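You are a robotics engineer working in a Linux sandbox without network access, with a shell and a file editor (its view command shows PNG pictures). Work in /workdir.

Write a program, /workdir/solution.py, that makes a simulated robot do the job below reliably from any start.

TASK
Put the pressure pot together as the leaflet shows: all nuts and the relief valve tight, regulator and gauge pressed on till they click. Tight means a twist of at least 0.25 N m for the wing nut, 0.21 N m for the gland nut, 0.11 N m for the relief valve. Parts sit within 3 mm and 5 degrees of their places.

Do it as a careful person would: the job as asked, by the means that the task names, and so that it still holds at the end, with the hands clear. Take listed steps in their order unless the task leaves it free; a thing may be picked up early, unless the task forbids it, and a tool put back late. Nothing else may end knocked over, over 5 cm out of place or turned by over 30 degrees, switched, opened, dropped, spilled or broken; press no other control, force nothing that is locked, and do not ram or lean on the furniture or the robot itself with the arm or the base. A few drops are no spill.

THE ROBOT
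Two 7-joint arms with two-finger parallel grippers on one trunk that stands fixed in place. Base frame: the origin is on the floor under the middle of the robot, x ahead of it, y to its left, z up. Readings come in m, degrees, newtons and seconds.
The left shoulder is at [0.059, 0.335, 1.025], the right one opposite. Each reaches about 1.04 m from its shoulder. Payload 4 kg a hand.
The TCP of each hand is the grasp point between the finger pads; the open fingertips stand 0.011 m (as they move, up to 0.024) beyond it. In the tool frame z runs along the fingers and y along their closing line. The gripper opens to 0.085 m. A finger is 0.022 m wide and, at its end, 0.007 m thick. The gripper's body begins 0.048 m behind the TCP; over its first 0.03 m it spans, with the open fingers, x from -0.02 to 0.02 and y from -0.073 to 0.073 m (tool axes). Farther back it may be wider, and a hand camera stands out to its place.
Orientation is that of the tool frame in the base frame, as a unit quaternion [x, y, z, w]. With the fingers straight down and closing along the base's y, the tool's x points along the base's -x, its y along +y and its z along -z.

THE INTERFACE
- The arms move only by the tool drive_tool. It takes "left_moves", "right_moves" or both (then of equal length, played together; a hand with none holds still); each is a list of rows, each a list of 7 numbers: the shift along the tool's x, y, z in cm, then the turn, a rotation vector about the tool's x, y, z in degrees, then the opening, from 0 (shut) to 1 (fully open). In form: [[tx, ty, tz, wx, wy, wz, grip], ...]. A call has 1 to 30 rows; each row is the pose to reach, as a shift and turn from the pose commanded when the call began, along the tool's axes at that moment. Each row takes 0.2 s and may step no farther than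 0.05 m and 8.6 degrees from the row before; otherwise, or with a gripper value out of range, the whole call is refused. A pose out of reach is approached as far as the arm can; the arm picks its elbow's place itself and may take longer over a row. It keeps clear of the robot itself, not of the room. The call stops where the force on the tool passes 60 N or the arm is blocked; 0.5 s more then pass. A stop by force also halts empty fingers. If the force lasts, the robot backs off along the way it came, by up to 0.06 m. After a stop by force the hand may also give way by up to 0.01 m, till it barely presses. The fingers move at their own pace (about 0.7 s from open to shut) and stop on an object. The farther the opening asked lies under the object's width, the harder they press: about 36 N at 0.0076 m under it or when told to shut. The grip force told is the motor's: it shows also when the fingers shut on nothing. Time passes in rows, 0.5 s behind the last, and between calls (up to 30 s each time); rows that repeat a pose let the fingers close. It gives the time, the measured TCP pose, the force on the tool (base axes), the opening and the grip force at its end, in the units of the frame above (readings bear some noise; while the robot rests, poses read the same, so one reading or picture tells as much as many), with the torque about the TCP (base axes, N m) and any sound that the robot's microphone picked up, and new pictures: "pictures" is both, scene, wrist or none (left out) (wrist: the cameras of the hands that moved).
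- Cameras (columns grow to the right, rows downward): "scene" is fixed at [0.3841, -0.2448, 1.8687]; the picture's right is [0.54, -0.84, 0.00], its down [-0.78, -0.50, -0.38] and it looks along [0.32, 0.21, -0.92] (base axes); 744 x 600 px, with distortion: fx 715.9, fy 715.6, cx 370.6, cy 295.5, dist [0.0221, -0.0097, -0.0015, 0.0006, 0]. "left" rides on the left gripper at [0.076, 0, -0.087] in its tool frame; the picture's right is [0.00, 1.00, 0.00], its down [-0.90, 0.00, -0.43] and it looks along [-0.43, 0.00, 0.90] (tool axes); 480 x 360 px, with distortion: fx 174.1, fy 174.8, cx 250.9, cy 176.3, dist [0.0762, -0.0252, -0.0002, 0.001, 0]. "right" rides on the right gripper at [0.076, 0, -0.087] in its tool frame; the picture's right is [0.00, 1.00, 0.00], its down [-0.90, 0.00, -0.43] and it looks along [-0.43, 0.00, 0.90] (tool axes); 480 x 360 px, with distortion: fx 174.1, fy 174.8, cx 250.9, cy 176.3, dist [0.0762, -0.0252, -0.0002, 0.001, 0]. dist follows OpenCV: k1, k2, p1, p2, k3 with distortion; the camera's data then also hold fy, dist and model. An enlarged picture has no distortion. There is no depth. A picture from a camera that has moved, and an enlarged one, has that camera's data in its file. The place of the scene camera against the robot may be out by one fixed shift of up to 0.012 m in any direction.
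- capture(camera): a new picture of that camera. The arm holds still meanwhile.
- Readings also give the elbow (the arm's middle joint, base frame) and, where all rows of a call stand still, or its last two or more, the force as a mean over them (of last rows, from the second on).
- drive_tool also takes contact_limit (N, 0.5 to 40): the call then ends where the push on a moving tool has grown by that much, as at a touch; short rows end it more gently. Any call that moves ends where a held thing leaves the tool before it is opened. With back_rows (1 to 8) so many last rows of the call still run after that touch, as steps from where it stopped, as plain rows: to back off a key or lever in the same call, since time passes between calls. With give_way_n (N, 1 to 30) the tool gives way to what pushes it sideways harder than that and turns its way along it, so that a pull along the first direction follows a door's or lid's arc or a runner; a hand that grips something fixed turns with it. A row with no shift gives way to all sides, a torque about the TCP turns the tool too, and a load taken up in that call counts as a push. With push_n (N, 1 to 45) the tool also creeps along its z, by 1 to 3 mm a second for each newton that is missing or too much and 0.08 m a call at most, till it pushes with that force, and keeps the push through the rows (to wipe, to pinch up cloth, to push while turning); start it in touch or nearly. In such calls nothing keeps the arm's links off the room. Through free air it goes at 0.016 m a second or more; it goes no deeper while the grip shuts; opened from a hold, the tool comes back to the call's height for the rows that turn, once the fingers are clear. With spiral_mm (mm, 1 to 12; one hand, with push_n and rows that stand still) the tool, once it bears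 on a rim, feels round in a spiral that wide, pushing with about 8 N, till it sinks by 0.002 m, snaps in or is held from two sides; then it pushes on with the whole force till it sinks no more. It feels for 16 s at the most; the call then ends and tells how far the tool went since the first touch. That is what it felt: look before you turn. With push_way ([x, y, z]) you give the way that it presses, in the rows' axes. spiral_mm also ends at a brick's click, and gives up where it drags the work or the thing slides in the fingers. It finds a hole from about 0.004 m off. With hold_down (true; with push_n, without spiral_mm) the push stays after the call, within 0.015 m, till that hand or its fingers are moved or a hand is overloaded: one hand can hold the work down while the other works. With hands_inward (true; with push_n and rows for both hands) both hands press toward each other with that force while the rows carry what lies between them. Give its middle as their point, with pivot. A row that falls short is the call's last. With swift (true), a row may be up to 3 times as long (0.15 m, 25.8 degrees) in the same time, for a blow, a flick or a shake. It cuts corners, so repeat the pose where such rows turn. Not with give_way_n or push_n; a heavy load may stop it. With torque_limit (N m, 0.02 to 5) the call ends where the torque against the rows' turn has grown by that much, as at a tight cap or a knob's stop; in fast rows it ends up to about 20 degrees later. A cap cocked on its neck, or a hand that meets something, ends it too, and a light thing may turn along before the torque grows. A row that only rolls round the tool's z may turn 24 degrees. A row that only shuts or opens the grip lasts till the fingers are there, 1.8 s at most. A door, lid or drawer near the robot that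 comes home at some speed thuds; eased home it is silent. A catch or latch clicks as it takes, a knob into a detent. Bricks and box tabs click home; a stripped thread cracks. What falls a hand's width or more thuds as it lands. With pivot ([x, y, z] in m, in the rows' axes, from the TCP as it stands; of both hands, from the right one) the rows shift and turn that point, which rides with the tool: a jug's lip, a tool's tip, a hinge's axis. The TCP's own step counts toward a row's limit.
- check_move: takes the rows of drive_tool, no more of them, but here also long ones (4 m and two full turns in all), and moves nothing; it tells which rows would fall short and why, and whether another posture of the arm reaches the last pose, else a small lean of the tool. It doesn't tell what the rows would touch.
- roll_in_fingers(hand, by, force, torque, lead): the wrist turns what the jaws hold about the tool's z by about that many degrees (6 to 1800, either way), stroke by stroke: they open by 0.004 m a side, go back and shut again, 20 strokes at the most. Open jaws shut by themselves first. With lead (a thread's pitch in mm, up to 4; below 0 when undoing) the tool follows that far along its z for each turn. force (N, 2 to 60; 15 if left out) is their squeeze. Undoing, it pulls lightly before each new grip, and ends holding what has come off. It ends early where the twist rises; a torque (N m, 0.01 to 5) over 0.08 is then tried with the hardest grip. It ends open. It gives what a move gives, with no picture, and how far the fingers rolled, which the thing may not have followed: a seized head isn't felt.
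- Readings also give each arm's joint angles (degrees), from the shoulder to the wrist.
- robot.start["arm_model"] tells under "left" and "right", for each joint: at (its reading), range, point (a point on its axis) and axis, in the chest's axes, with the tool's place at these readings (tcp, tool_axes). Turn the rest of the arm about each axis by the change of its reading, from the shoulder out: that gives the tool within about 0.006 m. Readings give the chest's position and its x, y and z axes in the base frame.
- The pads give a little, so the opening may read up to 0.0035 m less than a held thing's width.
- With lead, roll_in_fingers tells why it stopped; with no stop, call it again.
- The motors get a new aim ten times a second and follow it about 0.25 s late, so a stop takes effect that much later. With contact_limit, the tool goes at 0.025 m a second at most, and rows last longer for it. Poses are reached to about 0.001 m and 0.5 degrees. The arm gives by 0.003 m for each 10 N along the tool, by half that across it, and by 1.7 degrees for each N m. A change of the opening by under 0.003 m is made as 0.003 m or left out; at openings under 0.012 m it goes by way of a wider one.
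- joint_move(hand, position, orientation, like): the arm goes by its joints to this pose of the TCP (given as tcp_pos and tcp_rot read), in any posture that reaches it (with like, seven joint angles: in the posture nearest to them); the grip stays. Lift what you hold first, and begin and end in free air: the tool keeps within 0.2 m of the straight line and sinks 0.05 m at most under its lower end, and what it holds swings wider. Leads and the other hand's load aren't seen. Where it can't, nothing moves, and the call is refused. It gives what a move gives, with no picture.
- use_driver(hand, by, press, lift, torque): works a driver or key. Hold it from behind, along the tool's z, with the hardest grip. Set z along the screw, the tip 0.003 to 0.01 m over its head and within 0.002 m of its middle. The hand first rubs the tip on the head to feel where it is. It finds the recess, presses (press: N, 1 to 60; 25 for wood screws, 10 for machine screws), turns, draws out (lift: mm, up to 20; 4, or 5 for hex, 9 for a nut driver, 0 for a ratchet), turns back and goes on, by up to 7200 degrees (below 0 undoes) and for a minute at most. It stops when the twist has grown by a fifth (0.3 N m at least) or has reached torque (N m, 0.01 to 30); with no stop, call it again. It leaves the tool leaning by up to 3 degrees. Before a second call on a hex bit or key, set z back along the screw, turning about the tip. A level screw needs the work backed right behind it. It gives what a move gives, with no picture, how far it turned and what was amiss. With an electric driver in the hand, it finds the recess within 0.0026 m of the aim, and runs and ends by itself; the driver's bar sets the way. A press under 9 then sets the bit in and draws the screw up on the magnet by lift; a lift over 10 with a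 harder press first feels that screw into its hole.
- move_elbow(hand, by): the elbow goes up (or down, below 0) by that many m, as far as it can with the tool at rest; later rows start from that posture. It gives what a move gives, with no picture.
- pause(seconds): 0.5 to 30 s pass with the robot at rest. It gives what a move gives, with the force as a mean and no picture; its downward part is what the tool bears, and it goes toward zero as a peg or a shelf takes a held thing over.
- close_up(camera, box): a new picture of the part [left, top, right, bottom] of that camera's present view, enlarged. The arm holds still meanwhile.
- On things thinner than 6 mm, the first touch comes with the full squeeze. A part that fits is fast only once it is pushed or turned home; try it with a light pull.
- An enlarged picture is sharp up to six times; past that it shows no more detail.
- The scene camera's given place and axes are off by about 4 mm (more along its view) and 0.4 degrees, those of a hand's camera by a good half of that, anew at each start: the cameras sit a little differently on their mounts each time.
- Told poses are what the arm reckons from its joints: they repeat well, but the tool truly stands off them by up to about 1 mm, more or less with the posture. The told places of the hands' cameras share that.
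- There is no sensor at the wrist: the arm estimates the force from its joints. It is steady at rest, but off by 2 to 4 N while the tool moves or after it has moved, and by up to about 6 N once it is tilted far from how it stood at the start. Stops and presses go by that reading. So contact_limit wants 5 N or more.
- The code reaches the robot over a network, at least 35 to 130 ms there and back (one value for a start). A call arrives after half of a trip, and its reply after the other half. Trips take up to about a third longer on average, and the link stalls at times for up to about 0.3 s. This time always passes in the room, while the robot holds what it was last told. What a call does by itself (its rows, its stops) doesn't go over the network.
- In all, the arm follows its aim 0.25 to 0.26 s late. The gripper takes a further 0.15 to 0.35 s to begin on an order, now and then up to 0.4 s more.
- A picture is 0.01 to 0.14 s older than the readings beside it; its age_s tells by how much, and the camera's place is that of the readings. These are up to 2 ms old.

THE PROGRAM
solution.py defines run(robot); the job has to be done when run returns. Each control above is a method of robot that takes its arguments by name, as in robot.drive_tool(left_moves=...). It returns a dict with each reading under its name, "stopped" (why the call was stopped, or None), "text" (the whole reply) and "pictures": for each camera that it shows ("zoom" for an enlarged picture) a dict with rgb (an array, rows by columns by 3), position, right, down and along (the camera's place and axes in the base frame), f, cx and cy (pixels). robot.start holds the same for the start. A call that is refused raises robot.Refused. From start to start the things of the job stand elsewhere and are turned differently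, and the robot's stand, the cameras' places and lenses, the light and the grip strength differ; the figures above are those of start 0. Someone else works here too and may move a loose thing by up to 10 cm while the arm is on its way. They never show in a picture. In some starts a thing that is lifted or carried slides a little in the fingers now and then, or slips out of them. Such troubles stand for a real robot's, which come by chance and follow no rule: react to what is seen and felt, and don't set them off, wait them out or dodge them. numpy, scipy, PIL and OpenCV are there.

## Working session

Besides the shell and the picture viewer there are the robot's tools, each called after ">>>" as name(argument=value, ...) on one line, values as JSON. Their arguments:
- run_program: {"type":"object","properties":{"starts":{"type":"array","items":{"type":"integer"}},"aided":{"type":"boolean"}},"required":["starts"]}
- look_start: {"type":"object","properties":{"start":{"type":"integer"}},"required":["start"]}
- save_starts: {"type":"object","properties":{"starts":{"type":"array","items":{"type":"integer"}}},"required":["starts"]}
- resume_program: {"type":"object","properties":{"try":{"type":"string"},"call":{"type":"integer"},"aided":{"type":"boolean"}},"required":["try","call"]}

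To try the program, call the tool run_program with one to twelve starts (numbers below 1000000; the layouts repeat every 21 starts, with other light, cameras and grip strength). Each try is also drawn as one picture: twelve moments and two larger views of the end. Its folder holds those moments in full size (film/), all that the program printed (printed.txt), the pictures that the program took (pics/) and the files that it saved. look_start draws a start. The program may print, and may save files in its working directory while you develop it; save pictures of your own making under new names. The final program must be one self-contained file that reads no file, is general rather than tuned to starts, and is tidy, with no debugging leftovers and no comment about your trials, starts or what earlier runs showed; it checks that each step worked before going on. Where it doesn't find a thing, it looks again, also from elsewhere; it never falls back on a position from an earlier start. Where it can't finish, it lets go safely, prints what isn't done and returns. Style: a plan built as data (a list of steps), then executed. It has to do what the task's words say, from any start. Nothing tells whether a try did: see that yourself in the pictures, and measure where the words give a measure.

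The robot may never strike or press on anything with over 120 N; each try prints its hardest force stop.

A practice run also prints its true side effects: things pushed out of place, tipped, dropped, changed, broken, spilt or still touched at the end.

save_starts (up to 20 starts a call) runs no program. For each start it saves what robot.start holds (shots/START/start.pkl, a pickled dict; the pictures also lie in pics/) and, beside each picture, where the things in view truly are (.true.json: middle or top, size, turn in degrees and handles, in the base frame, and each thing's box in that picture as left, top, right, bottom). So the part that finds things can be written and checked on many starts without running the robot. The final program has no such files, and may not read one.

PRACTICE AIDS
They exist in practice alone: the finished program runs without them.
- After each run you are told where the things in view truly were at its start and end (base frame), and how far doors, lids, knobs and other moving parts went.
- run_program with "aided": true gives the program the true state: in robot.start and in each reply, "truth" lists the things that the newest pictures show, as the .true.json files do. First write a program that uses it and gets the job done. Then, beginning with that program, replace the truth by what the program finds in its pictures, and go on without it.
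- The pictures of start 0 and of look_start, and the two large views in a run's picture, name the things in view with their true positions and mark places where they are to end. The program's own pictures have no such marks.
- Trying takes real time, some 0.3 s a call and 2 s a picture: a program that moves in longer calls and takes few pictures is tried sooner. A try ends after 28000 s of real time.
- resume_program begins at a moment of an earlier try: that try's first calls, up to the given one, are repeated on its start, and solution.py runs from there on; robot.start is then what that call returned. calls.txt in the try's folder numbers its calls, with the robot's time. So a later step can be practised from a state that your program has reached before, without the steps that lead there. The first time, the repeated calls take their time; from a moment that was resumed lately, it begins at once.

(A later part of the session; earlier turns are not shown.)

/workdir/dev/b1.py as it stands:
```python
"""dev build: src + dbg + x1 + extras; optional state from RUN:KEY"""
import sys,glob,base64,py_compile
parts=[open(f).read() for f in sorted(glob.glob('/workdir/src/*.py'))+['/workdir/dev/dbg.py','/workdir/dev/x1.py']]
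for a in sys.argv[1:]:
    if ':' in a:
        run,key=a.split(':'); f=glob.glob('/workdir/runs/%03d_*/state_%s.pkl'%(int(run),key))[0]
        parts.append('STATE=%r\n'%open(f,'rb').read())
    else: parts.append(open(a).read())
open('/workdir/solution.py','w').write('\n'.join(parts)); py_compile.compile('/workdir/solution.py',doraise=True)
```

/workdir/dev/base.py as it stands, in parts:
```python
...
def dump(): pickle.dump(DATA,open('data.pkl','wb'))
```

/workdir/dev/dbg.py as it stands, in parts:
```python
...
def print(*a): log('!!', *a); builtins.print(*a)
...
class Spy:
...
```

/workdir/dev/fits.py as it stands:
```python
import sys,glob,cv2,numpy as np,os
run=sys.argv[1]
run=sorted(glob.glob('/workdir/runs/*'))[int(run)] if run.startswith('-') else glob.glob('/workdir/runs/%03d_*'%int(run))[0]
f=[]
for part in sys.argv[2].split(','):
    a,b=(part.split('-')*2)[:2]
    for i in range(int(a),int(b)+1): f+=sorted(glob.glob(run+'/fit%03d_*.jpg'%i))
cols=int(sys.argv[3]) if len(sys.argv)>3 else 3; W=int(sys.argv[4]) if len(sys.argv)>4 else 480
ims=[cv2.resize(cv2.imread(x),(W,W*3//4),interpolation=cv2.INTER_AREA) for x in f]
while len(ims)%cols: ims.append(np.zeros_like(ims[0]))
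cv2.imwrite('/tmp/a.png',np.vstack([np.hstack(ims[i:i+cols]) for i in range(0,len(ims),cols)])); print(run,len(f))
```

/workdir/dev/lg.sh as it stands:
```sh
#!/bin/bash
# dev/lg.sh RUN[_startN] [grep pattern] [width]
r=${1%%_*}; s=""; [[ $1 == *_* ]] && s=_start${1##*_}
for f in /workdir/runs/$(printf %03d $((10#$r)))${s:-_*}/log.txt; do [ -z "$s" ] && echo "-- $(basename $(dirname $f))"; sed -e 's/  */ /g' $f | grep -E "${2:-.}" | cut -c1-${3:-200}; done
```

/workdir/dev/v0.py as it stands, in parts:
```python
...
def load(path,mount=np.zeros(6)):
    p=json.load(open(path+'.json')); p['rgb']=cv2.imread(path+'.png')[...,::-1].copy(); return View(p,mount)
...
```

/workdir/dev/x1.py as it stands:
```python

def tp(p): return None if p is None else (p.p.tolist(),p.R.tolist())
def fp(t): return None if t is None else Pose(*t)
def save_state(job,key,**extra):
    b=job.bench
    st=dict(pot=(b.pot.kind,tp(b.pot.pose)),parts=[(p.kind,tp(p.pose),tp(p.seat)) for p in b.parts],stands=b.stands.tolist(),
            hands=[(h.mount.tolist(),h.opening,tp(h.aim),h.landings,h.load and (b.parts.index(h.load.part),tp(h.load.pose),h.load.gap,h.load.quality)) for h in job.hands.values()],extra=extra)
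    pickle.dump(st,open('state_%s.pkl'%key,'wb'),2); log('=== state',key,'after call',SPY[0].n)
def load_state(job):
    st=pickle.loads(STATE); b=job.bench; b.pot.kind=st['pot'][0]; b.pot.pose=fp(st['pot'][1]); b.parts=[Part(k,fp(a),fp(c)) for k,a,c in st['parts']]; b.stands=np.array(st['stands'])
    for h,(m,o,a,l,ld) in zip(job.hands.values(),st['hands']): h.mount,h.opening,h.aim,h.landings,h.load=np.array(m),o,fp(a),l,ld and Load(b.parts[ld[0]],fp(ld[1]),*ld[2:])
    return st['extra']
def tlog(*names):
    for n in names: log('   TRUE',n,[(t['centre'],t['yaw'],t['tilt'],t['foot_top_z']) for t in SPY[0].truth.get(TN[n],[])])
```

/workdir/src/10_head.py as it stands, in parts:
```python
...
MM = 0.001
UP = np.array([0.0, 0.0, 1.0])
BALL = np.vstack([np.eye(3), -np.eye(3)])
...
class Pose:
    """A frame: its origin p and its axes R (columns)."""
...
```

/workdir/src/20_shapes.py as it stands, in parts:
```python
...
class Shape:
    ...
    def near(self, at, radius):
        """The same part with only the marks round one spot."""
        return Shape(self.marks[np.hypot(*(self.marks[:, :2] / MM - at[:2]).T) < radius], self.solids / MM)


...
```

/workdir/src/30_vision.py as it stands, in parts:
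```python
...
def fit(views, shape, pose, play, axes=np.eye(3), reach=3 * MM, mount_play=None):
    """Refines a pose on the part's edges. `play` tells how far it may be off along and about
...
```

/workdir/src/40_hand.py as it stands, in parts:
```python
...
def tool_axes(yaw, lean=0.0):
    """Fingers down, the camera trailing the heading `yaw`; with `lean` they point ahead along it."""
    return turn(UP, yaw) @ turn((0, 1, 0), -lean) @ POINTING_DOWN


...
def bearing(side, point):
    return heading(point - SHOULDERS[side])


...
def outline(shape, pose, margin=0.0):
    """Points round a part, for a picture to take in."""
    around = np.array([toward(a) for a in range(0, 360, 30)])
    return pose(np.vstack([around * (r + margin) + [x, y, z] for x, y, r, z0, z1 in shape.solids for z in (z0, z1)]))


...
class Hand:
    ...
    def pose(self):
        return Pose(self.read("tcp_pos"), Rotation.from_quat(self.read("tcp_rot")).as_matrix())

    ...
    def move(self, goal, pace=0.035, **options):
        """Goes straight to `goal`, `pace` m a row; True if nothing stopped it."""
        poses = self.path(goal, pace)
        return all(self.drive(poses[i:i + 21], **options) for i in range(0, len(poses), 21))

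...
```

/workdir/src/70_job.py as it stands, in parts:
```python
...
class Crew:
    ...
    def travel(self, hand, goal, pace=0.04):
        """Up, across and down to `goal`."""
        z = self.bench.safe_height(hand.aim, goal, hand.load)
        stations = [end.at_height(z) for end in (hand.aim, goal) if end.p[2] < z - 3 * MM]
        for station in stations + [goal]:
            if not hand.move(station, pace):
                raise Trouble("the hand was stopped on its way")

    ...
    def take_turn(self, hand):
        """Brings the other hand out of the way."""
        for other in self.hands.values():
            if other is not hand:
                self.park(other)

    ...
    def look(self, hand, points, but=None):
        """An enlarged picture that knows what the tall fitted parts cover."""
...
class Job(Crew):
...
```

```bash
cd /workdir; cat dev/lib.py; tail -30 runs/021_start8/calls.txt; ls runs/021_start8/film
```

```text
import glob,json,pickle,sys,time
from scipy.optimize import least_squares
for _f in sorted(glob.glob('/workdir/src/*.py')): exec(compile(open(_f).read(),_f,'exec'))
np.set_printoptions(suppress=True, precision=4, linewidth=200)
def loadpic(path):
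    p=json.load(open(path+'.json')); p['rgb']=cv2.imread(path+'.png')[...,::-1].copy(); return p
def overlay(view,shape,pose,text='',k=1,im=None,marks=True):
    if im is None: im=cv2.resize(np.ascontiguousarray(view.rgb[...,::-1]),None,fx=k,fy=k,interpolation=cv2.INTER_CUBIC)
    e=seen_edges(view,shape,pose)
    for u in view.project(pose(e[:,:3])): cv2.circle(im,tuple(int(round(((c+0.5)*k-0.5)*16)) for c in u),12,(255,0,255),-1,cv2.LINE_AA,4)
    cv2.putText(im,text,(4,16),0,0.5,(0,255,255),1)
    return im
def sheet(ims,cols,W=480,path='/tmp/a.png'):
    ims=[cv2.resize(i,(W,W*3//4),interpolation=cv2.INTER_AREA) for i in ims]
    while len(ims)%cols: ims.append(np.zeros_like(ims[0]))
    cv2.imwrite(path,np.vstack([np.hstack(ims[i:i+cols]) for i in range(0,len(ims),cols)]))
def ps(p): return '(%.1f %.1f %.1f) yaw %.1f tilt %.1f'%(*(p.p*1000),p.yaw,p.tilt)
def ring_stats(view,shape,pose,reach=1.5*MM,marks=False):
    e=seen_edges(view,shape,pose)
    miss,sl,clear,pix=edge_misses(view,e,pose,reach,pose.R)
    P=pose(e[:,:3]); uv=view.project(P); _,n,_,_=steps_across(view,e,pose,2)
    per=np.sum((view.project(pose(e[:,:3]+1e-4*e[:,6:9]))-uv)*n,1)/0.1
    key=np.round(np.column_stack([e[:,2]/MM,np.hypot(e[:,0],e[:,1])/MM,e[:,11]]),1); out=[]
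    for k in np.unique(key,axis=0):
        m=np.all(key==k,1)
        if m.sum()>5:
            d=(miss/per)[m]; out.append('z%.1f r%.1f s%d n%d: %+.2f±%.2f c%.2f'%(*k,m.sum(),np.median(d),1.48*np.median(abs(d-np.median(d))),clear[m].mean()))
    return ' | '.join(out)
def unwrap(view,pose,z,r0,r1,k=12,W=900,marks=(),at=(0,0)):
    a=np.linspace(0,2*np.pi,W,endpoint=False); r=np.arange(r1,r0,-1/k)
    P=np.stack([r[:,None]*np.cos(a)+at[0],r[:,None]*np.sin(a)+at[1],np.full((len(r),W),z)],-1)*MM
    uv=view.project(pose(P)).astype(np.float32); im=cv2.remap(np.ascontiguousarray(view.rgb[...,::-1]),uv[...,0],uv[...,1],cv2.INTER_CUBIC)
    for m in marks: im[int((r1-m)*k),::6]=(255,0,255)
    im[-2:]=0
    return im
def dview(d,mount=np.zeros(6)):
    back=Pose(*d['tool']).inverse(); boxes=hand_boxes(d['gap'])[:10]+np.array([-1,1])[:,None]*1.2*MM
    return View(d['pic'],mount,lambda p,e: behind_boxes(boxes,back(p),back(e)))
def bundle(views,make,x0,sig,solids,iters=(3,2,1,0.6,0.4),verbose=True):
    """make(x)->(mount,pose,edges). numeric bundle"""
    x=np.array(x0,float); sig=np.array(sig,float)
    for reach in iters:
        mount,pose,E=make(x); found=[]
        for v in views:
            v.remount(mount); eye=pose.inverse()(v.eye)
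            fac=np.sum(unit(eye-E[:,:3])*E[:,6:9],1); keep=(E[:,11]==ALL)|(E[:,11]*fac>0)
            P=pose(E[:,:3]); keep&=~behind(solids,E[:,:3],eye,-0.7*MM)&v.shows(P)
            if v.hidden: keep&=~v.hidden(P,v.eye)
            if keep.sum()<3: continue
            miss,sl,clear,pix=edge_misses(v,E[keep],pose,reach*MM,np.eye(3)); uv,n,_,_=steps_across(v,E[keep],pose,2)
            found.append((v,keep,uv+n*miss[:,None],n,clear,pix))
        def res(x):
            mount,pose,E=make(x); out=[]
            for v,keep,uv,n,clear,pix in found:
                v.remount(mount); out.append(np.sum((v.project(pose(E[keep,:3]))-uv)*n,1)*pix/MM*np.sqrt(clear))
            return out
        r=least_squares(lambda y:np.r_[np.concatenate(res(y))/max(0.15,0.2*reach)*0.4,(y-x0)/sig],x,x_scale=sig,loss='soft_l1',f_scale=0.5,max_nfev=8); x=r.x
    if verbose: print('per view rms',np.round([1.48*np.median(abs(o)) for o in res(x)],2))
    return x
TN={'pot':'pressure pot','liner':'pot liner','gasket':'lid gasket','lid':'pot lid','tube':'pick-up tube','washer':'clamp washer','wing nut':'wing nut','gland nut':'gland nut','valve':'relief valve','regulator':'air regulator','gauge':'air gauge','board':'nut board','block':'fittings block'}
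def layout(n):
    out={}
    for m in (n%21,n%21+21):
        for f in glob.glob('/workdir/shots/%d/pics/*.true.json'%m):
            d=json.load(open(f)); d=d if isinstance(d,list) else d['things']
            for t in d:
                k=[a for a,b in TN.items() if b==t['name']]
                if not k: continue
                p=np.array(t['centre']); p[2]=t['foot_top_z'][0]; yaw=t['yaw']+90
                if k[0]=='regulator': p-=toward(yaw+90)*0.0065
                L=out.setdefault(k[0],[])
                if all(flat(q.p-p)>0.01 for q in L): L.append(Pose.upright(p,yaw))
    return out
M5=dict(right=np.array([-1.6549,0.6687,-3.9106,1.1883,-2.985,-0.9628])*MM,left=np.array([-0.1096,0.9956,1.404,0.6074,-0.6968,-0.3212])*MM)
def refine(V,rings,solids,pose,zsig=0.7,rsig=0.7,show=True):
    """rings: list of (z,r,cue,sign,side[,at]); refine z,r with per-view shifts"""
    nR=len(rings); nV=len(V); x=np.zeros(2*nR+2+2*nV); x0=x.copy(); sig=np.r_[np.tile([zsig,rsig],nR),5,5,np.full(2*nV,0.25)]
    ns=[int(np.clip(6*r[1],36,160)) for r in rings]
    def edges(x): return np.vstack([ring(r[0]+x[2*i],r[1]+x[2*i+1],*r[2:],n=ns[i]) for i,r in enumerate(rings)])
    idx=np.repeat(np.arange(nR),ns)
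    def vp(x,j): return pose.shifted(np.r_[x[2*nR:2*nR+2]+x[2*nR+2+2*j:2*nR+4+2*j],0]*MM)
    for reach in (1.0,0.7,0.5,0.3,0.25):
        E=edges(x); found=[]
        for j,v in enumerate(V):
            p=vp(x,j); eye=p.inverse()(v.eye); fac=np.sum(unit(eye-E[:,:3])*E[:,6:9],1); keep=(E[:,11]==ALL)|(E[:,11]*fac>0)
            P=p(E[:,:3]); keep&=~behind(solids,E[:,:3],eye,-1.0*MM)&v.shows(P)
            if v.hidden: keep&=~v.hidden(P,v.eye)
            if keep.sum()<3: continue
            miss,sl,clear,pix=edge_misses(v,E[keep],p,reach*MM,np.eye(3)); uv,n,_,_=steps_across(v,E[keep],p,2)
            found.append((j,keep,uv+n*miss[:,None],n,clear,pix))
        def res(x):
            E=edges(x); return np.concatenate([np.sum((V[j].project(vp(x,j)(E[keep,:3]))-uv)*n,1)*pix/MM*np.sqrt(clear) for j,keep,uv,n,clear,pix in found])
        x=least_squares(lambda y:np.r_[res(y)/max(0.1,0.3*reach)*0.5,(y-x0)/sig],x,loss='soft_l1',f_scale=0.5,max_nfev=6).x
    r=res(x); ii=np.concatenate([idx[f[1]] for f in found]); cl=np.concatenate([f[4] for f in found])
    for i,g in enumerate(rings):
        m=ii==i
        if m.any(): print('   ',g,'-> z%.2f r%.2f  mad %.2f clear %.2f n%d'%(g[0]+x[2*i],g[1]+x[2*i+1],1.48*np.median(abs(r[m])),cl[m].mean(),m.sum()))
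    print('    pos',(pose.p*1000)[:2]+x[2*nR:2*nR+2],'shifts',np.round(x[2*nR+2:],2))
def topview(v,pose,z,half,k=8):
    g=np.arange(-half,half,1/k); X,Y=np.meshgrid(g,-g)
    uv=v.project(pose(np.stack([X,Y,0*X+z],-1)*MM)).astype(np.float32); im=cv2.remap(np.ascontiguousarray(v.rgb[...,::-1]),uv[...,0],uv[...,1],cv2.INTER_CUBIC)
    for m in np.arange(-(half//5)*5,half,5): im[int((m+half)*k),::5]=(255,0,255) if m else (0,255,255); im[::5,int((m+half)*k)]=(255,0,255) if m else (0,255,255)
    return im
172 272.8 s drive_tool
173 274.4 s drive_tool
174 275.4 s drive_tool
175 275.5 s close_up
176 276.6 s drive_tool
177 279.2 s drive_tool
178 280.1 s drive_tool
179 280.2 s close_up
180 282.4 s drive_tool
181 282.5 s close_up
182 284.5 s drive_tool
183 288.6 s drive_tool
184 288.7 s close_up
185 293.2 s drive_tool
186 293.3 s close_up
187 295.6 s drive_tool
188 295.7 s close_up
189 297.9 s drive_tool
190 301.9 s drive_tool
191 302.0 s close_up
192 304.7 s drive_tool
193 304.8 s close_up
194 305.1 s close_up
195 305.5 s close_up
196 305.9 s close_up
197 307.8 s drive_tool
198 307.9 s close_up
199 308.2 s close_up
200 308.6 s close_up
201 309.0 s close_up
00_0s.png
01_20s.png
02_46s.png
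03_67s.png
04_88s.png
05_107s.png
06_133s.png
07_156s.png
08_186s.png
09_223s.png
10_275s.png
11_309s.png
```

```bash
cd /workdir; dev/lg.sh 21_8 . 210 | sed -n '/state 5 /,$p' | grep -v "try q" | head -90; python3 dev/fits.py 21 119-122 2 480
```

```text
=== state 5 after call 154
> pick washer washer 
 #155 t254 r n1 (552.7 29.4 925.1) yaw-150.2 ln0.2 F -0 2 -1 Mz 0.01 gap32.4/0 q57,-23 
 #156 t256 r n11 (535.8 -300.3 926.8) yaw-180.0 ln0.3 F 1 1 0 Mz -0.03 gap32.4/0 q90,-22 
 #157 t258 r n5 (534.4 -298.4 832.6) yaw-180.0 ln0.6 F -0 -0 1 Mz -0.09 gap32.4/0 q96,-27 
 scan 0.94
 fit95 sight washer (531.7 -299.1 756.2) yaw 0.0 tilt 0.0 q0.97 d+0.1+0.1+0.1 TRUE-0.7+1.1-0.2 y+0 t0
 #159 t259 r n1 (531.6 -298.5 800.7) yaw-180.0 ln0.4 F -0 0 -1 Mz 0.03 gap32.4/0 q99,-28 
 scan 0.94
 fit96 sight washer (531.4 -298.9 756.2) yaw 0.0 tilt 0.0 q0.97 d+0.1+0.0+0.0 TRUE-0.4+0.9-0.2 y+0 t0
 fit97 settle washer (531.9 -299.0 756.9) yaw 0.0 tilt 0.0 q0.90 d+0.5-0.1+0.7 TRUE-0.9+1.0-0.9 y+0 t0
 fit98 settle washer (531.3 -298.9 756.0) yaw 0.0 tilt 0.0 q0.97 d-0.6+0.1+0.0 TRUE-0.3+0.9-0.0 y+0 t0
 #161 t261 r n1 con=8 (530.2 -298.9 780.5) yaw-180.0 ln0.0 F -0 1 0 Mz 0.06 gap32.4/0 q100,-30 
 #162 t262 r n1 (530.8 -298.8 780.8) yaw-180.0 ln0.0 F 0 0 -0 Mz 0.18 gap22.0/35 q100,-30 
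 fit99 check_load washer (531.1 -300.4 756.0) yaw 0.0 tilt 0.0 q0.87 d-0.2-1.5+0.0 TRUE-0.1+1.4-0.0 y+0 t1
 #164 t264 r n2 (530.9 -298.9 796.3) yaw-180.0 ln0.1 F 1 1 -0 Mz 0.05 gap22.0/34 q99,-29 
> line_up right washer
 #165 t266 r n7 (531.2 -299.0 925.8) yaw-180.0 ln0.1 F 0 1 -1 Mz 0.11 gap22.0/35 q91,-23 
 #166 t268 r n8 (529.8 -126.5 924.9) yaw-150.0 ln0.2 F -1 0 -1 Mz -0.04 gap22.0/35 q82,-16 
 #167 t269 r n1 (531.0 -126.9 914.5) yaw-150.1 ln0.1 F -0 -0 0 Mz -0.08 gap22.0/36 q83,-16 
 fit100 check_load washer (531.4 -128.6 889.8) yaw 29.9 tilt 0.1 q0.80 d-0.7-0.5+0.0 TRUE-0.4+1.6+0.2 y+0 t1
 fit116 sight_seat closed pot (595.9 -43.8 740.0) yaw -0.1 tilt 0.0 q0.74 d+0.9+0.1+0.0 TRUE-0.9+0.8-0.0 y+0 t0
 fit117 sight_seat ? (595.1 -44.2 740.1) yaw -0.1 tilt 0.0 q0.61 d-0.7-0.4+0.0 
 #170 t271 r n2 (553.1 -114.3 901.8) yaw-150.1 ln0.6 F -0 0 0 Mz -0.13 gap22.0/35 q78,-16 
 #171 t272 r n1 (552.8 -114.3 891.6) yaw-150.1 ln0.6 F 0 -1 0 Mz 0.07 gap22.0/35 q79,-16 
 #172 t273 r n1 con=7 (552.4 -114.1 875.2) yaw-150.1 ln0.6 F 1 1 2 Mz -0.18 gap22.0/35 q80,-17 
 #173 t274 r n1 (552.4 -114.1 875.5) yaw-150.1 ln0.6 F 1 1 2 Mz -0.17 gap28.8/0 q80,-17 
> inspect right washer washer
 #174 t275 r n2 (552.9 -114.2 915.5) yaw-150.1 ln0.6 F 0 1 -1 Mz -0.03 gap28.8/0 q77,-15 
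 scan 0.75
 fit118 inspect washer (552.8 -115.8 850.1) yaw 29.9 tilt 0.2 q0.81 d+0.2+0.1+0.1 TRUE+0.2+1.8-0.1 y+0 t0
=== state 6 after call 175
> pick wing nut wing nut 
 #176 t277 r n1 (553.3 -113.9 925.7) yaw-150.1 ln0.6 F 1 1 1 Mz 0.00 gap28.8/0 q76,-14 
 #177 t279 r n10 (585.7 -168.3 924.6) yaw-89.8 ln0.5 F -0 1 0 Mz 0.11 gap28.8/0 q73,46 
 #178 t280 r n1 (585.6 -167.8 918.8) yaw-89.9 ln0.1 F -0 -0 1 Mz -0.14 gap28.8/0 q74,45 
 scan 0.70
 fit119 sight wing nut (582.4 -167.9 747.0) yaw 1.9 tilt 0.0 q0.60 d+0.1-0.3-0.6 TRUE-0.4+1.9+1.0 y+0 t0
 #180 t282 r n6 (582.1 -167.7 798.4) yaw-87.7 ln0.4 F 2 -1 -2 Mz 0.06 gap28.8/0 q82,41 
 scan 0.06
 fit120 sight wing nut (580.2 -169.1 748.0) yaw -15.0 tilt 0.0 q0.16 d-0.2+0.5+1.0 TRUE+1.8+3.1-0.0 y+17 t0
!! trouble: the wing nut isn't where it was
> recover 
> search 
 #182 t284 r n5 (582.4 -167.8 919.0) yaw-87.7 ln0.2 F 1 1 1 Mz -0.12 gap85.1/0 q74,47 
 #183 t289 r n17 (469.2 -168.5 1008.2) yaw179.9 ln25.7 F -0 -0 -1 Mz 0.03 gap85.1/0 q112,-52 
 assign wing nut 0.97 TRUE-0.2+1.1-0.4 y+2 t0 | next ['0.94 (584 -232)']
> pick wing nut wing nut 
 #185 t293 r n17 (581.9 -167.1 917.9) yaw-90.2 ln0.1 F 0 0 0 Mz -0.27 gap26.8/0 q75,44 
 scan 0.71
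 fit121 sight wing nut (582.8 -168.5 748.4) yaw 2.4 tilt 0.0 q0.50 d+0.0-0.7+0.0 TRUE-0.8+2.5-0.4 y-0 t0
 #187 t296 r n6 (581.8 -167.7 799.7) yaw-87.8 ln0.3 F 0 0 -1 Mz 0.05 gap26.8/0 q82,41 
 scan 0.12
 fit122 sight wing nut (586.4 -171.3 747.7) yaw 11.5 tilt 0.0 q0.20 d+0.1-0.3-0.8 TRUE-4.4+5.3+0.3 y-9 t0
!! trouble: the wing nut isn't where it was
> recover 
> search 
 #189 t298 r n5 (582.6 -168.6 918.5) yaw-87.7 ln0.0 F -0 -0 0 Mz -0.12 gap85.1/0 q74,47 
 #190 t302 r n17 (468.4 -168.6 1009.2) yaw180.0 ln25.4 F 1 2 -0 Mz -0.09 gap85.1/0 q112,-51 
 assign wing nut | next ['0.97 (582 -167)']
 #192 t305 l n8 (518.9 239.0 1058.3) yaw-180.0 ln25.4 F -0 3 -1 Mz -0.18 gap85.1/0 q104,-20 
 #197 t308 r n5 (519.1 -240.3 1059.3) yaw-179.9 ln25.4 F 1 -0 -1 Mz -0.13 gap85.1/0 q103,-27 
 assign wing nut 0.34 TRUE-357.9+19.6+0.2 y+2 t0 | next ['0.96 (582 -167)']
> pick wing nut wing nut 
!! trouble: no hand can take the wing nut where it is
> recover 
> pick wing nut wing nut 
!! trouble: no hand can take the wing nut where it is
> recover 
> pick wing nut wing nut 
!! trouble: no hand can take the wing nut where it is
> recover 
> pick wing nut wing nut 
!! trouble: no hand can take the wing nut where it is
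FAILED Traceback (most recent call last):
 File "solution.py", line 1467, in run
 job.do(step); save_state(job,i+1,next=i+1)
 ~~~~~~^^^^^^
 File "solution.py", line 1357, in do
 self.persist(attempt)
 ~~~~~~~~~~~~^^^^^^^^^
 File "solution.py", line 1098, in persist
 raise trouble
 File "solution.py", line 1094, in persist
 return action()
 File "solution.py", line 1354, in attempt
 hand = next((hand for hand in self.hands.values() if hand.load), None) or self.pick(step, part, failed)
 ~~~~~~~~~^^^^^^^^^^^^^^^^^^^^
 File "solution.py", line 1440, in g
 log('>', name, *[getattr(x, 'kind', None) or getattr(x, 'side', '') for x in a]); return f(self, *a, **k)
/workdir/runs/021_start8 4
```

View /workdir/runs/021_start8/film.png

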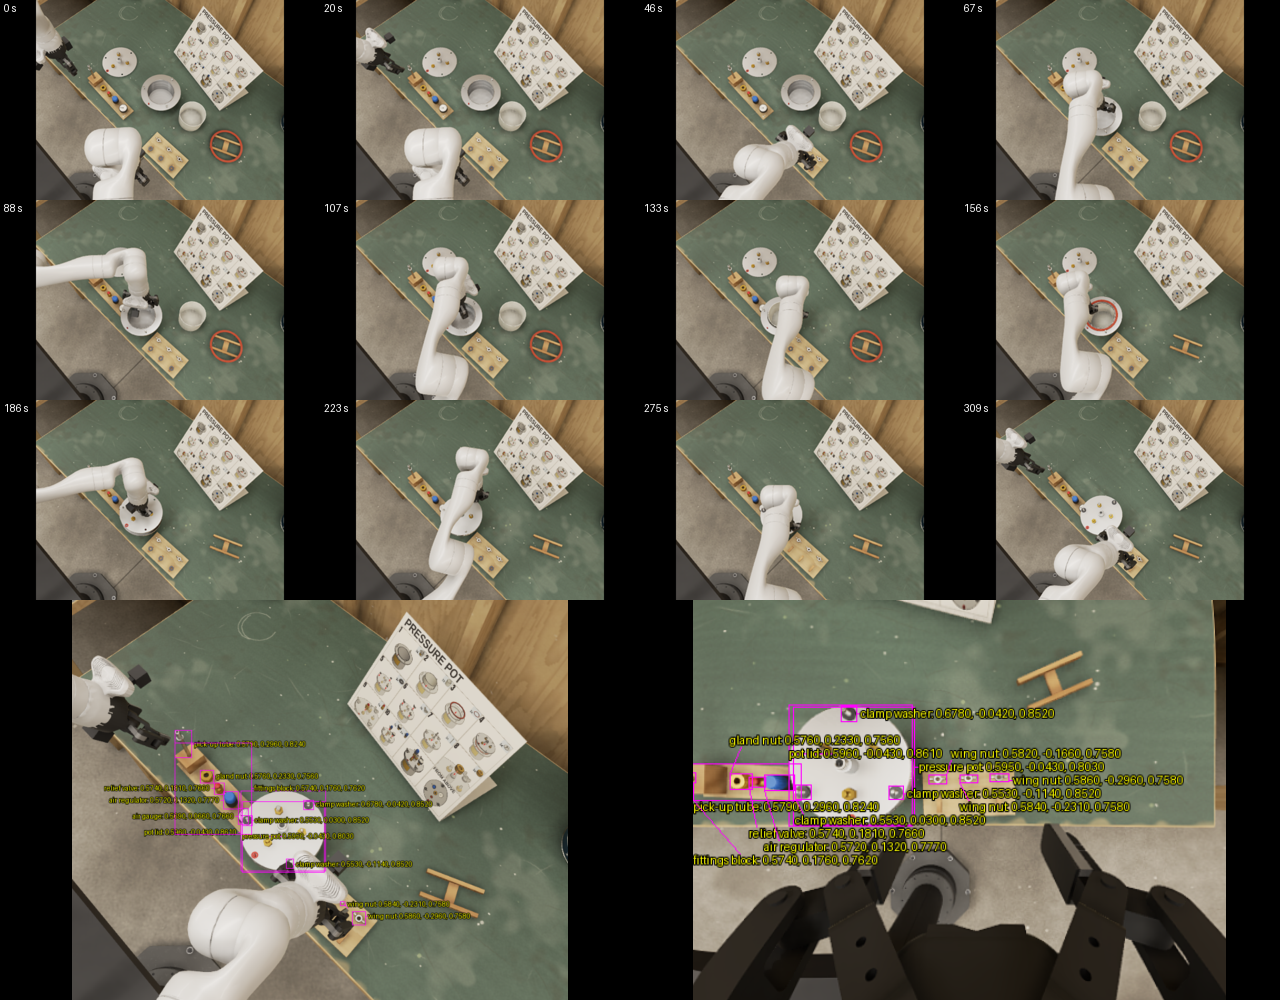

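```bash
cd /workdir; dev/lg.sh 21_8 . 210 | grep -v "try q" | grep -B2 -A0 "check_load" | grep -v "^--" | cut -c1-150 | head -60; dev/lg.sh 21_8 "calibrate" 200; python3 -c "
import pickle;s=pickle.load(open('runs/021_start8/state_6.pkl','rb'));print([[round(x*1000,2) for x in h[0]] for h in s['hands']])"
```

```text
 #53 t117 r n1 con=8 (716.7 -235.5 848.3) yaw120.0 ln0.1 F -0 1 -2 Mz -0.04 gap26.8/0 q46,-78 
 #54 t118 r n1 (716.5 -235.3 849.6) yaw120.0 ln0.0 F 0 -0 -1 Mz -0.14 gap4.9/32 q46,-78 
 fit10 check_load liner (768.3 -208.4 740.4) yaw -0.0 tilt 0.2 q0.88 d-0.4-3.0+0.0 TRUE-0.3+1.4-0.4 y+0 t0
 #58 t125 r n14 (599.9 -107.6 990.8) yaw-150.1 ln0.3 F -1 1 -1 Mz -0.03 gap4.3/32 q57,-10 
 #59 t126 r n1 (600.5 -107.7 975.7) yaw-150.1 ln0.3 F -1 -0 -1 Mz -0.03 gap4.3/32 q59,-10 
 fit11 check_load liner (573.0 -57.3 866.5) yaw 89.9 tilt 0.3 q0.43 d-1.0-1.7-0.0 TRUE+0.0-0.7-4.5 y+0 t2
 #73 t143 r n1 con=8 (736.2 -361.5 775.8) yaw-135.0 ln0.2 F 2 -0 -2 Mz 0.01 gap24.8/0 q44,32 
 #74 t144 r n1 (736.4 -361.6 776.4) yaw-135.0 ln0.1 F 2 -0 -1 Mz -0.02 gap10.1/34 q44,32 
 fit33 check_load gasket (787.3 -413.4 752.3) yaw -0.0 tilt 0.2 q0.78 d-0.0-1.4+0.0 TRUE-1.3+1.4-0.3 y+0 t0
 #78 t152 r n16 (526.6 -10.8 911.1) yaw-135.0 ln0.2 F 0 1 -0 Mz -0.15 gap10.1/35 q71,-11 
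 #79 t152 r n1 (525.9 -9.6 893.8) yaw-135.0 ln0.1 F -1 0 -0 Mz -0.01 gap10.1/35 q72,-13 
 fit34 check_load gasket (576.4 -61.8 869.6) yaw -0.0 tilt 0.1 q0.63 d-0.5-0.4-0.0 TRUE-0.4+0.8-0.6 y+0 t0
 #94 t175 l n1 con=8 (747.2 299.3 772.1) yaw177.4 ln0.2 F -1 -2 2 Mz 0.03 gap36.4/0 q41,2 
 #95 t177 l n1 (747.2 299.7 772.2) yaw177.4 ln0.2 F -1 -2 2 Mz 0.17 gap25.9/35 q41,2 
 fit56 check_load lid (747.1 299.3 740.1) yaw -2.4 tilt 0.1 q0.82 d-0.1-0.3+0.0 TRUE-0.1-0.3-0.1 y-1 t0
 #98 t180 l n7 (747.7 300.0 913.6) yaw177.4 ln0.1 F -0 0 -7 Mz 0.00 gap25.9/34 q27,2 
 #99 t184 l n16 (536.1 -43.8 922.2) yaw179.8 ln0.2 F 2 1 -9 Mz 0.07 gap25.9/35 q60,-36 
 fit57 check_load lid (536.0 -44.1 890.1) yaw -0.2 tilt 0.1 q0.79 d+0.1+0.0-0.0 TRUE-0.0+0.1-1.1 y+0 t0
 #120 t214 r n1 con=8 (527.2 -169.0 780.9) yaw-150.1 ln0.4 F 0 -1 0 Mz -0.20 gap32.0/0 q95,-18 
 #121 t216 r n1 (527.1 -169.0 780.9) yaw-150.1 ln0.4 F 0 -1 0 Mz -0.20 gap22.0/35 q95,-18 
 fit66 check_load washer (527.9 -170.3 756.0) yaw 0.0 tilt 0.0 q0.39 d+0.4-1.3+0.0 TRUE+0.1+1.3-0.0 y+0 t0
 #124 t220 r n8 (655.7 -56.6 925.2) yaw-150.0 ln0.2 F 1 1 -0 Mz -0.03 gap22.0/35 q40,-7 
 #125 t221 r n1 (656.0 -56.3 915.0) yaw-150.1 ln0.2 F 0 2 0 Mz -0.09 gap22.0/35 q42,-7 
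 fit67 check_load washer (656.4 -57.9 890.1) yaw 0.0 tilt 0.2 q0.78 d-0.1-1.7+0.0 TRUE+0.6+1.9-0.1 y+0 t0
 #140 t236 r n1 con=8 (529.0 -234.3 780.4) yaw-164.9 ln0.2 F 1 1 -0 Mz -0.02 gap31.7/0 q98,-25 
 #141 t238 r n1 (528.9 -234.4 780.3) yaw-164.9 ln0.2 F 1 1 -0 Mz -0.01 gap21.2/35 q98,-25 
 fit75 check_load washer (529.6 -235.8 756.0) yaw -0.0 tilt 0.0 q0.81 d+0.2-1.4+0.0 TRUE-0.6+0.8-0.0 y+0 t1
 #145 t244 r n11 (531.0 16.7 924.7) yaw-150.2 ln0.3 F 0 -0 -1 Mz -0.08 gap21.2/35 q65,-25 
 #146 t245 r n1 (531.2 17.1 914.8) yaw-150.2 ln0.3 F 1 3 -2 Mz -0.19 gap21.2/36 q66,-25 
 fit76 check_load washer (531.9 15.4 890.5) yaw 14.7 tilt 0.1 q0.77 d-0.4-0.5+0.0 TRUE+0.1+1.6-0.5 y+0 t1
 #161 t261 r n1 con=8 (530.2 -298.9 780.5) yaw-180.0 ln0.0 F -0 1 0 Mz 0.06 gap32.4/0 q100,-30 
 #162 t262 r n1 (530.8 -298.8 780.8) yaw-180.0 ln0.0 F 0 0 -0 Mz 0.18 gap22.0/35 q100,-30 
 fit99 check_load washer (531.1 -300.4 756.0) yaw 0.0 tilt 0.0 q0.87 d-0.2-1.5+0.0 TRUE-0.1+1.4-0.0 y+0 t1
 #166 t268 r n8 (529.8 -126.5 924.9) yaw-150.0 ln0.2 F -1 0 -1 Mz -0.04 gap22.0/35 q82,-16 
 #167 t269 r n1 (531.0 -126.9 914.5) yaw-150.1 ln0.1 F -0 -0 0 Mz -0.08 gap22.0/36 q83,-16 
 fit100 check_load washer (531.4 -128.6 889.8) yaw 29.9 tilt 0.1 q0.80 d-0.7-0.5+0.0 TRUE-0.4+1.6+0.2 y+0 t1
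> calibrate left
 fit4 calibrate pot (594.8 -42.8 740.0) yaw -0.0 tilt 0.0 q0.88 d-2.7+0.6+0.0 TRUE+0.2-0.2+0.0 y+0 t0
> calibrate right
 fit5 calibrate pot (595.2 -43.9 740.0) yaw -0.1 tilt 0.0 q0.94 d+0.4-1.1+0.0 TRUE-0.2+0.9+0.0 y+0 t0
[[0.9, -1.85, 4.13, 2.85, -0.93, -0.47], [-0.9, 1.44, -1.42, -4.95, 0.61, 0.54]]
```

```bash
cd /workdir; cat > dev/t_cal.py <<'EOF'

def run(robot):
    robot=Spy(robot); job=Job(robot); load_state(job); data=[]
    shape=job.pot.shape
    for side in ('right','left'):
        hand=job.hands[side]; job.take_turn(hand); hand.opening=0.06
        pot=job.pot.pose
        for roll,h in ((180,0.165),(270,0.165),(320,0.165),(320,0.21),(180,0.21),(90,0.21),(90,0.165),(40,0.165)):
            R=tool_axes(bearing(side,pot.p)+roll)
            goal=Pose(pot.p+UP*h,R)
            if roll==180 and h<0.2: job.travel(hand,goal)
            else: hand.move(goal)
            v=job.look(hand,outline(shape,pot,0.004))
            data.append(dict(side=side,pic=robot.last,tool=(hand.pose.p,hand.pose.R),gap=hand.gap,kind='whole'))
            s=fit([v],shape,pot,(0.003,0.003,0.0001,0,0,0.01))
            v=job.look(hand,pot.p+UP*0.135+BALL*0.03)
            data.append(dict(side=side,pic=robot.last,tool=(hand.pose.p,hand.pose.R),gap=hand.gap,kind='boss'))
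            s=fit([v],shape.near((0,0),14),s.pose,(0.003,0.003,0.0001,0,0,0),reach=1.5*MM)
    pickle.dump(data,open('data.pkl','wb'))
EOF
python3 dev/b1.py 21:6 dev/t_cal.py
```

```text
(no output)
```

>>> resume_program(try="021_start8", call=175, aided=true)

```text
start 8: the program ran to its end; ended at 332 s after 56 calls; force stops 0; side effects: none; picture: runs/022_start8/film.png
truly, at the start (base frame, m): pressure pot middle [0.743, -0.023, 0.803], turned -87.0 degrees; pot liner middle [0.768, -0.204, 0.787], turned -87.0 degrees; lid gasket middle [0.787, -0.411, 0.754], turned -67.0 degrees; pot lid middle [0.747, 0.299, 0.757], turned -93.0 degrees; pick-up tube middle [0.579, 0.296, 0.824], turned -92.0 degrees; clamp washer middle [0.527, -0.168, 0.758], turned -88.0 degrees; clamp washer middle [0.529, -0.233, 0.758], turned -88.0 degrees; clamp washer middle [0.531, -0.298, 0.758], turned -88.0 degrees; wing nut middle [0.582, -0.166, 0.758], turned -88.0 degrees; wing nut middle [0.584, -0.231, 0.758], turned -88.0 degrees; wing nut middle [0.586, -0.296, 0.758], turned -88.0 degrees; gland nut middle [0.576, 0.233, 0.756], turned -92.0 degrees; relief valve middle [0.574, 0.181, 0.766], turned -92.0 degrees; air regulator middle [0.572, 0.132, 0.777], turned -92.0 degrees; air gauge middle [0.569, 0.066, 0.766], turned -92.0 degrees; fittings block middle [0.574, 0.176, 0.762], turned -92.0 degrees
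truly, at the end (base frame, m): pressure pot middle [0.595, -0.043, 0.803], turned -90.0 degrees; pot lid middle [0.596, -0.043, 0.861], turned -90.0 degrees; pick-up tube middle [0.579, 0.296, 0.824], turned -92.0 degrees; clamp washer middle [0.678, -0.042, 0.852], turned -87.0 degrees; clamp washer middle [0.553, 0.03, 0.852], turned -75.0 degrees; clamp washer middle [0.553, -0.114, 0.852], turned -58.0 degrees; wing nut middle [0.582, -0.166, 0.758], turned -88.0 degrees; wing nut middle [0.584, -0.231, 0.758], turned -88.0 degrees; wing nut middle [0.586, -0.296, 0.758], turned -88.0 degrees; gland nut middle [0.576, 0.233, 0.756], turned -92.0 degrees; relief valve middle [0.574, 0.181, 0.766], turned -92.0 degrees; air regulator middle [0.572, 0.132, 0.777], turned -92.0 degrees; air gauge middle [0.569, 0.066, 0.766], turned -92.0 degrees; nut board middle [0.557, -0.232, 0.748], turned -88.0 degrees; fittings block middle [0.574, 0.176, 0.762], turned -92.0 degrees; gasket rest middle [0.786, -0.412, 0.746], turned -68.0 degrees
```

```bash
cd /workdir; dev/lg.sh 22_8 . 170 | cut -c1-110 | sed -e 's/ F .*//' | head -70; python3 dev/fits.py 22 1,2,5,6,13,14 3 420
```

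```text
 #4 t277 r n1 (553.2 -114.3 925.5) yaw-150.1 ln0.6
 #5 t279 r n5 (595.8 -44.0 924.9) yaw-151.4 ln0.2
 #6 t280 r n1 (595.7 -43.7 905.5) yaw-151.4 ln0.3
 fit1 run closed pot (595.8 -43.9 740.1) yaw -0.1 tilt 0.0 q0.86 d-0.1-0.1+0.0 TRUE-0.8+0.9-0.1 y+0 t0
 fit2 run ? (595.9 -44.0 740.1) yaw -0.1 tilt 0.0 q0.90 d+0.1-0.1+0.0 
 #9 t284 r n14 (595.6 -44.2 904.2) yaw-61.4 ln0.1
 fit3 run closed pot (596.1 -43.4 740.0) yaw -0.1 tilt 0.0 q0.80 d+0.2+0.4-0.0 TRUE-1.1+0.4+0.0 y+0 t0
 fit4 run ? (596.2 -43.2 740.0) yaw -0.1 tilt 0.0 q0.77 d+0.1+0.2-0.0 
 #12 t286 r n9 (595.9 -43.7 904.7) yaw-11.6 ln0.2
 fit5 run closed pot (596.0 -43.3 740.0) yaw -0.1 tilt 0.0 q0.75 d+0.1+0.5-0.0 TRUE-1.0+0.3-0.0 y+0 t0
 fit6 run ? (596.0 -43.1 740.0) yaw -0.1 tilt 0.0 q0.67 d+0.0+0.2-0.0 
 #15 t288 r n2 (595.3 -43.7 950.0) yaw-11.7 ln0.2
 fit7 run closed pot (595.8 -43.8 740.0) yaw -0.1 tilt 0.0 q0.76 d-0.0+0.0-0.0 TRUE-0.8+0.8-0.0 y+0 t0
 fit8 run ? (595.9 -43.5 740.0) yaw -0.1 tilt 0.0 q0.66 d+0.1+0.3-0.0 
 #18 t293 r n20 (595.3 -43.8 949.6) yaw-151.4 ln0.3
 fit9 run closed pot (595.8 -43.8 740.1) yaw -0.2 tilt 0.0 q0.87 d-0.1+0.0+0.0 TRUE-0.8+0.8-0.1 y+0 t0
 fit10 run ? (595.9 -44.0 740.1) yaw -0.2 tilt 0.0 q0.89 d+0.1-0.2+0.0 
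 #21 t297 r n14 (595.9 -43.8 949.9) yaw118.5 ln0.3
 fit11 run closed pot (595.9 -43.7 740.0) yaw -0.1 tilt 0.0 q0.84 d-0.0+0.1-0.0 TRUE-0.9+0.7-0.0 y+0 t0
 fit12 run ? (595.7 -43.7 740.0) yaw -0.1 tilt 0.0 q0.86 d-0.2+0.0+0.0 
 #24 t298 r n2 (596.1 -44.0 905.0) yaw118.6 ln0.3
 fit13 run closed pot (595.6 -43.8 740.0) yaw -0.2 tilt 0.0 q0.84 d-0.2+0.0-0.0 TRUE-0.6+0.8+0.0 y+0 t0
 fit14 run ? (595.4 -43.9 740.0) yaw -0.2 tilt 0.0 q0.86 d-0.2-0.1+0.0 
 #27 t301 r n9 (595.9 -43.2 904.5) yaw68.2 ln0.3
 fit15 run closed pot (595.9 -43.7 740.0) yaw -0.1 tilt 0.0 q0.76 d+0.0+0.1-0.1 TRUE-0.9+0.7+0.0 y+0 t0
 fit16 run ? (595.7 -43.6 740.0) yaw -0.1 tilt 0.0 q0.81 d-0.2+0.1-0.0 
 #30 t302 r n1 (596.2 -43.5 924.9) yaw68.4 ln0.1
 #31 t306 r n16 (360.3 -429.7 1030.6) yaw-179.7 ln0.4
 #32 t310 l n16 (594.7 -45.0 924.5) yaw145.0 ln0.2
 #33 t311 l n1 (596.2 -42.7 906.4) yaw144.5 ln0.2
 fit17 run closed pot (595.3 -42.6 740.0) yaw -0.0 tilt 0.0 q0.80 d-0.5+1.2-0.1 TRUE-0.3-0.4+0.0 y+0 t0
 fit18 run ? (595.1 -42.6 740.0) yaw -0.0 tilt 0.0 q0.83 d-0.3+0.0+0.0 
 #36 t315 l n14 (596.1 -44.5 904.1) yaw-125.0 ln0.2
 fit19 run closed pot (595.8 -42.9 740.1) yaw 0.0 tilt 0.0 q0.79 d-0.1+0.9+0.0 TRUE-0.8-0.1-0.1 y-0 t0
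 fit20 run ? (595.8 -43.1 740.1) yaw 0.0 tilt 0.0 q0.81 d+0.0-0.2+0.0 
 #39 t318 l n9 (595.7 -44.7 904.1) yaw-75.3 ln0.2
 fit21 run closed pot (595.9 -42.7 740.0) yaw 0.1 tilt 0.0 q0.78 d+0.0+1.1-0.0 TRUE-0.9-0.3+0.0 y-0 t0
 fit22 run ? (596.2 -42.8 740.0) yaw 0.1 tilt 0.0 q0.79 d+0.3-0.1-0.0 
 #42 t319 l n2 (595.4 -44.2 949.5) yaw-75.3 ln0.2
 fit23 run closed pot (595.7 -42.8 740.0) yaw 0.1 tilt 0.0 q0.77 d-0.2+1.0+0.0 TRUE-0.7-0.2-0.0 y-0 t0
 fit24 run ? (596.1 -42.9 740.0) yaw 0.1 tilt 0.0 q0.74 d+0.4-0.0-0.0 
 #45 t324 l n20 (595.4 -44.1 949.3) yaw144.8 ln0.2
 fit25 run closed pot (595.7 -43.0 740.0) yaw 0.1 tilt 0.0 q0.78 d-0.1+0.9-0.0 TRUE-0.7-0.0-0.0 y-0 t0
 fit26 run ? (595.5 -42.9 740.0) yaw 0.1 tilt 0.0 q0.88 d-0.2+0.1+0.0 
 #48 t328 l n14 (596.0 -44.1 949.9) yaw55.0 ln0.3
 fit27 run closed pot (595.5 -42.9 740.0) yaw -0.3 tilt 0.0 q0.75 d-0.3+0.9-0.1 TRUE-0.5-0.1+0.0 y+0 t0
 fit28 run ? (595.3 -42.5 740.0) yaw -0.3 tilt 0.0 q0.68 d-0.2+0.4-0.0 
 #51 t329 l n2 (596.5 -44.2 905.0) yaw55.0 ln0.3
 fit29 run closed pot (595.9 -42.6 740.0) yaw -0.1 tilt 0.0 q0.70 d+0.0+1.2-0.1 TRUE-0.9-0.4+0.0 y+0 t0
 fit30 run ? (595.6 -42.4 740.0) yaw -0.1 tilt 0.0 q0.68 d-0.3+0.2-0.0 
 #54 t332 l n9 (596.2 -44.4 904.6) yaw4.7 ln0.4
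 fit31 run closed pot (595.6 -42.6 740.0) yaw -0.2 tilt 0.0 q0.70 d-0.2+1.3-0.0 TRUE-0.6-0.4+0.0 y+0 t0
 fit32 run ? (595.5 -42.1 740.0) yaw -0.2 tilt 0.0 q0.61 d-0.1+0.5-0.0 
/workdir/runs/022_start8 6
```

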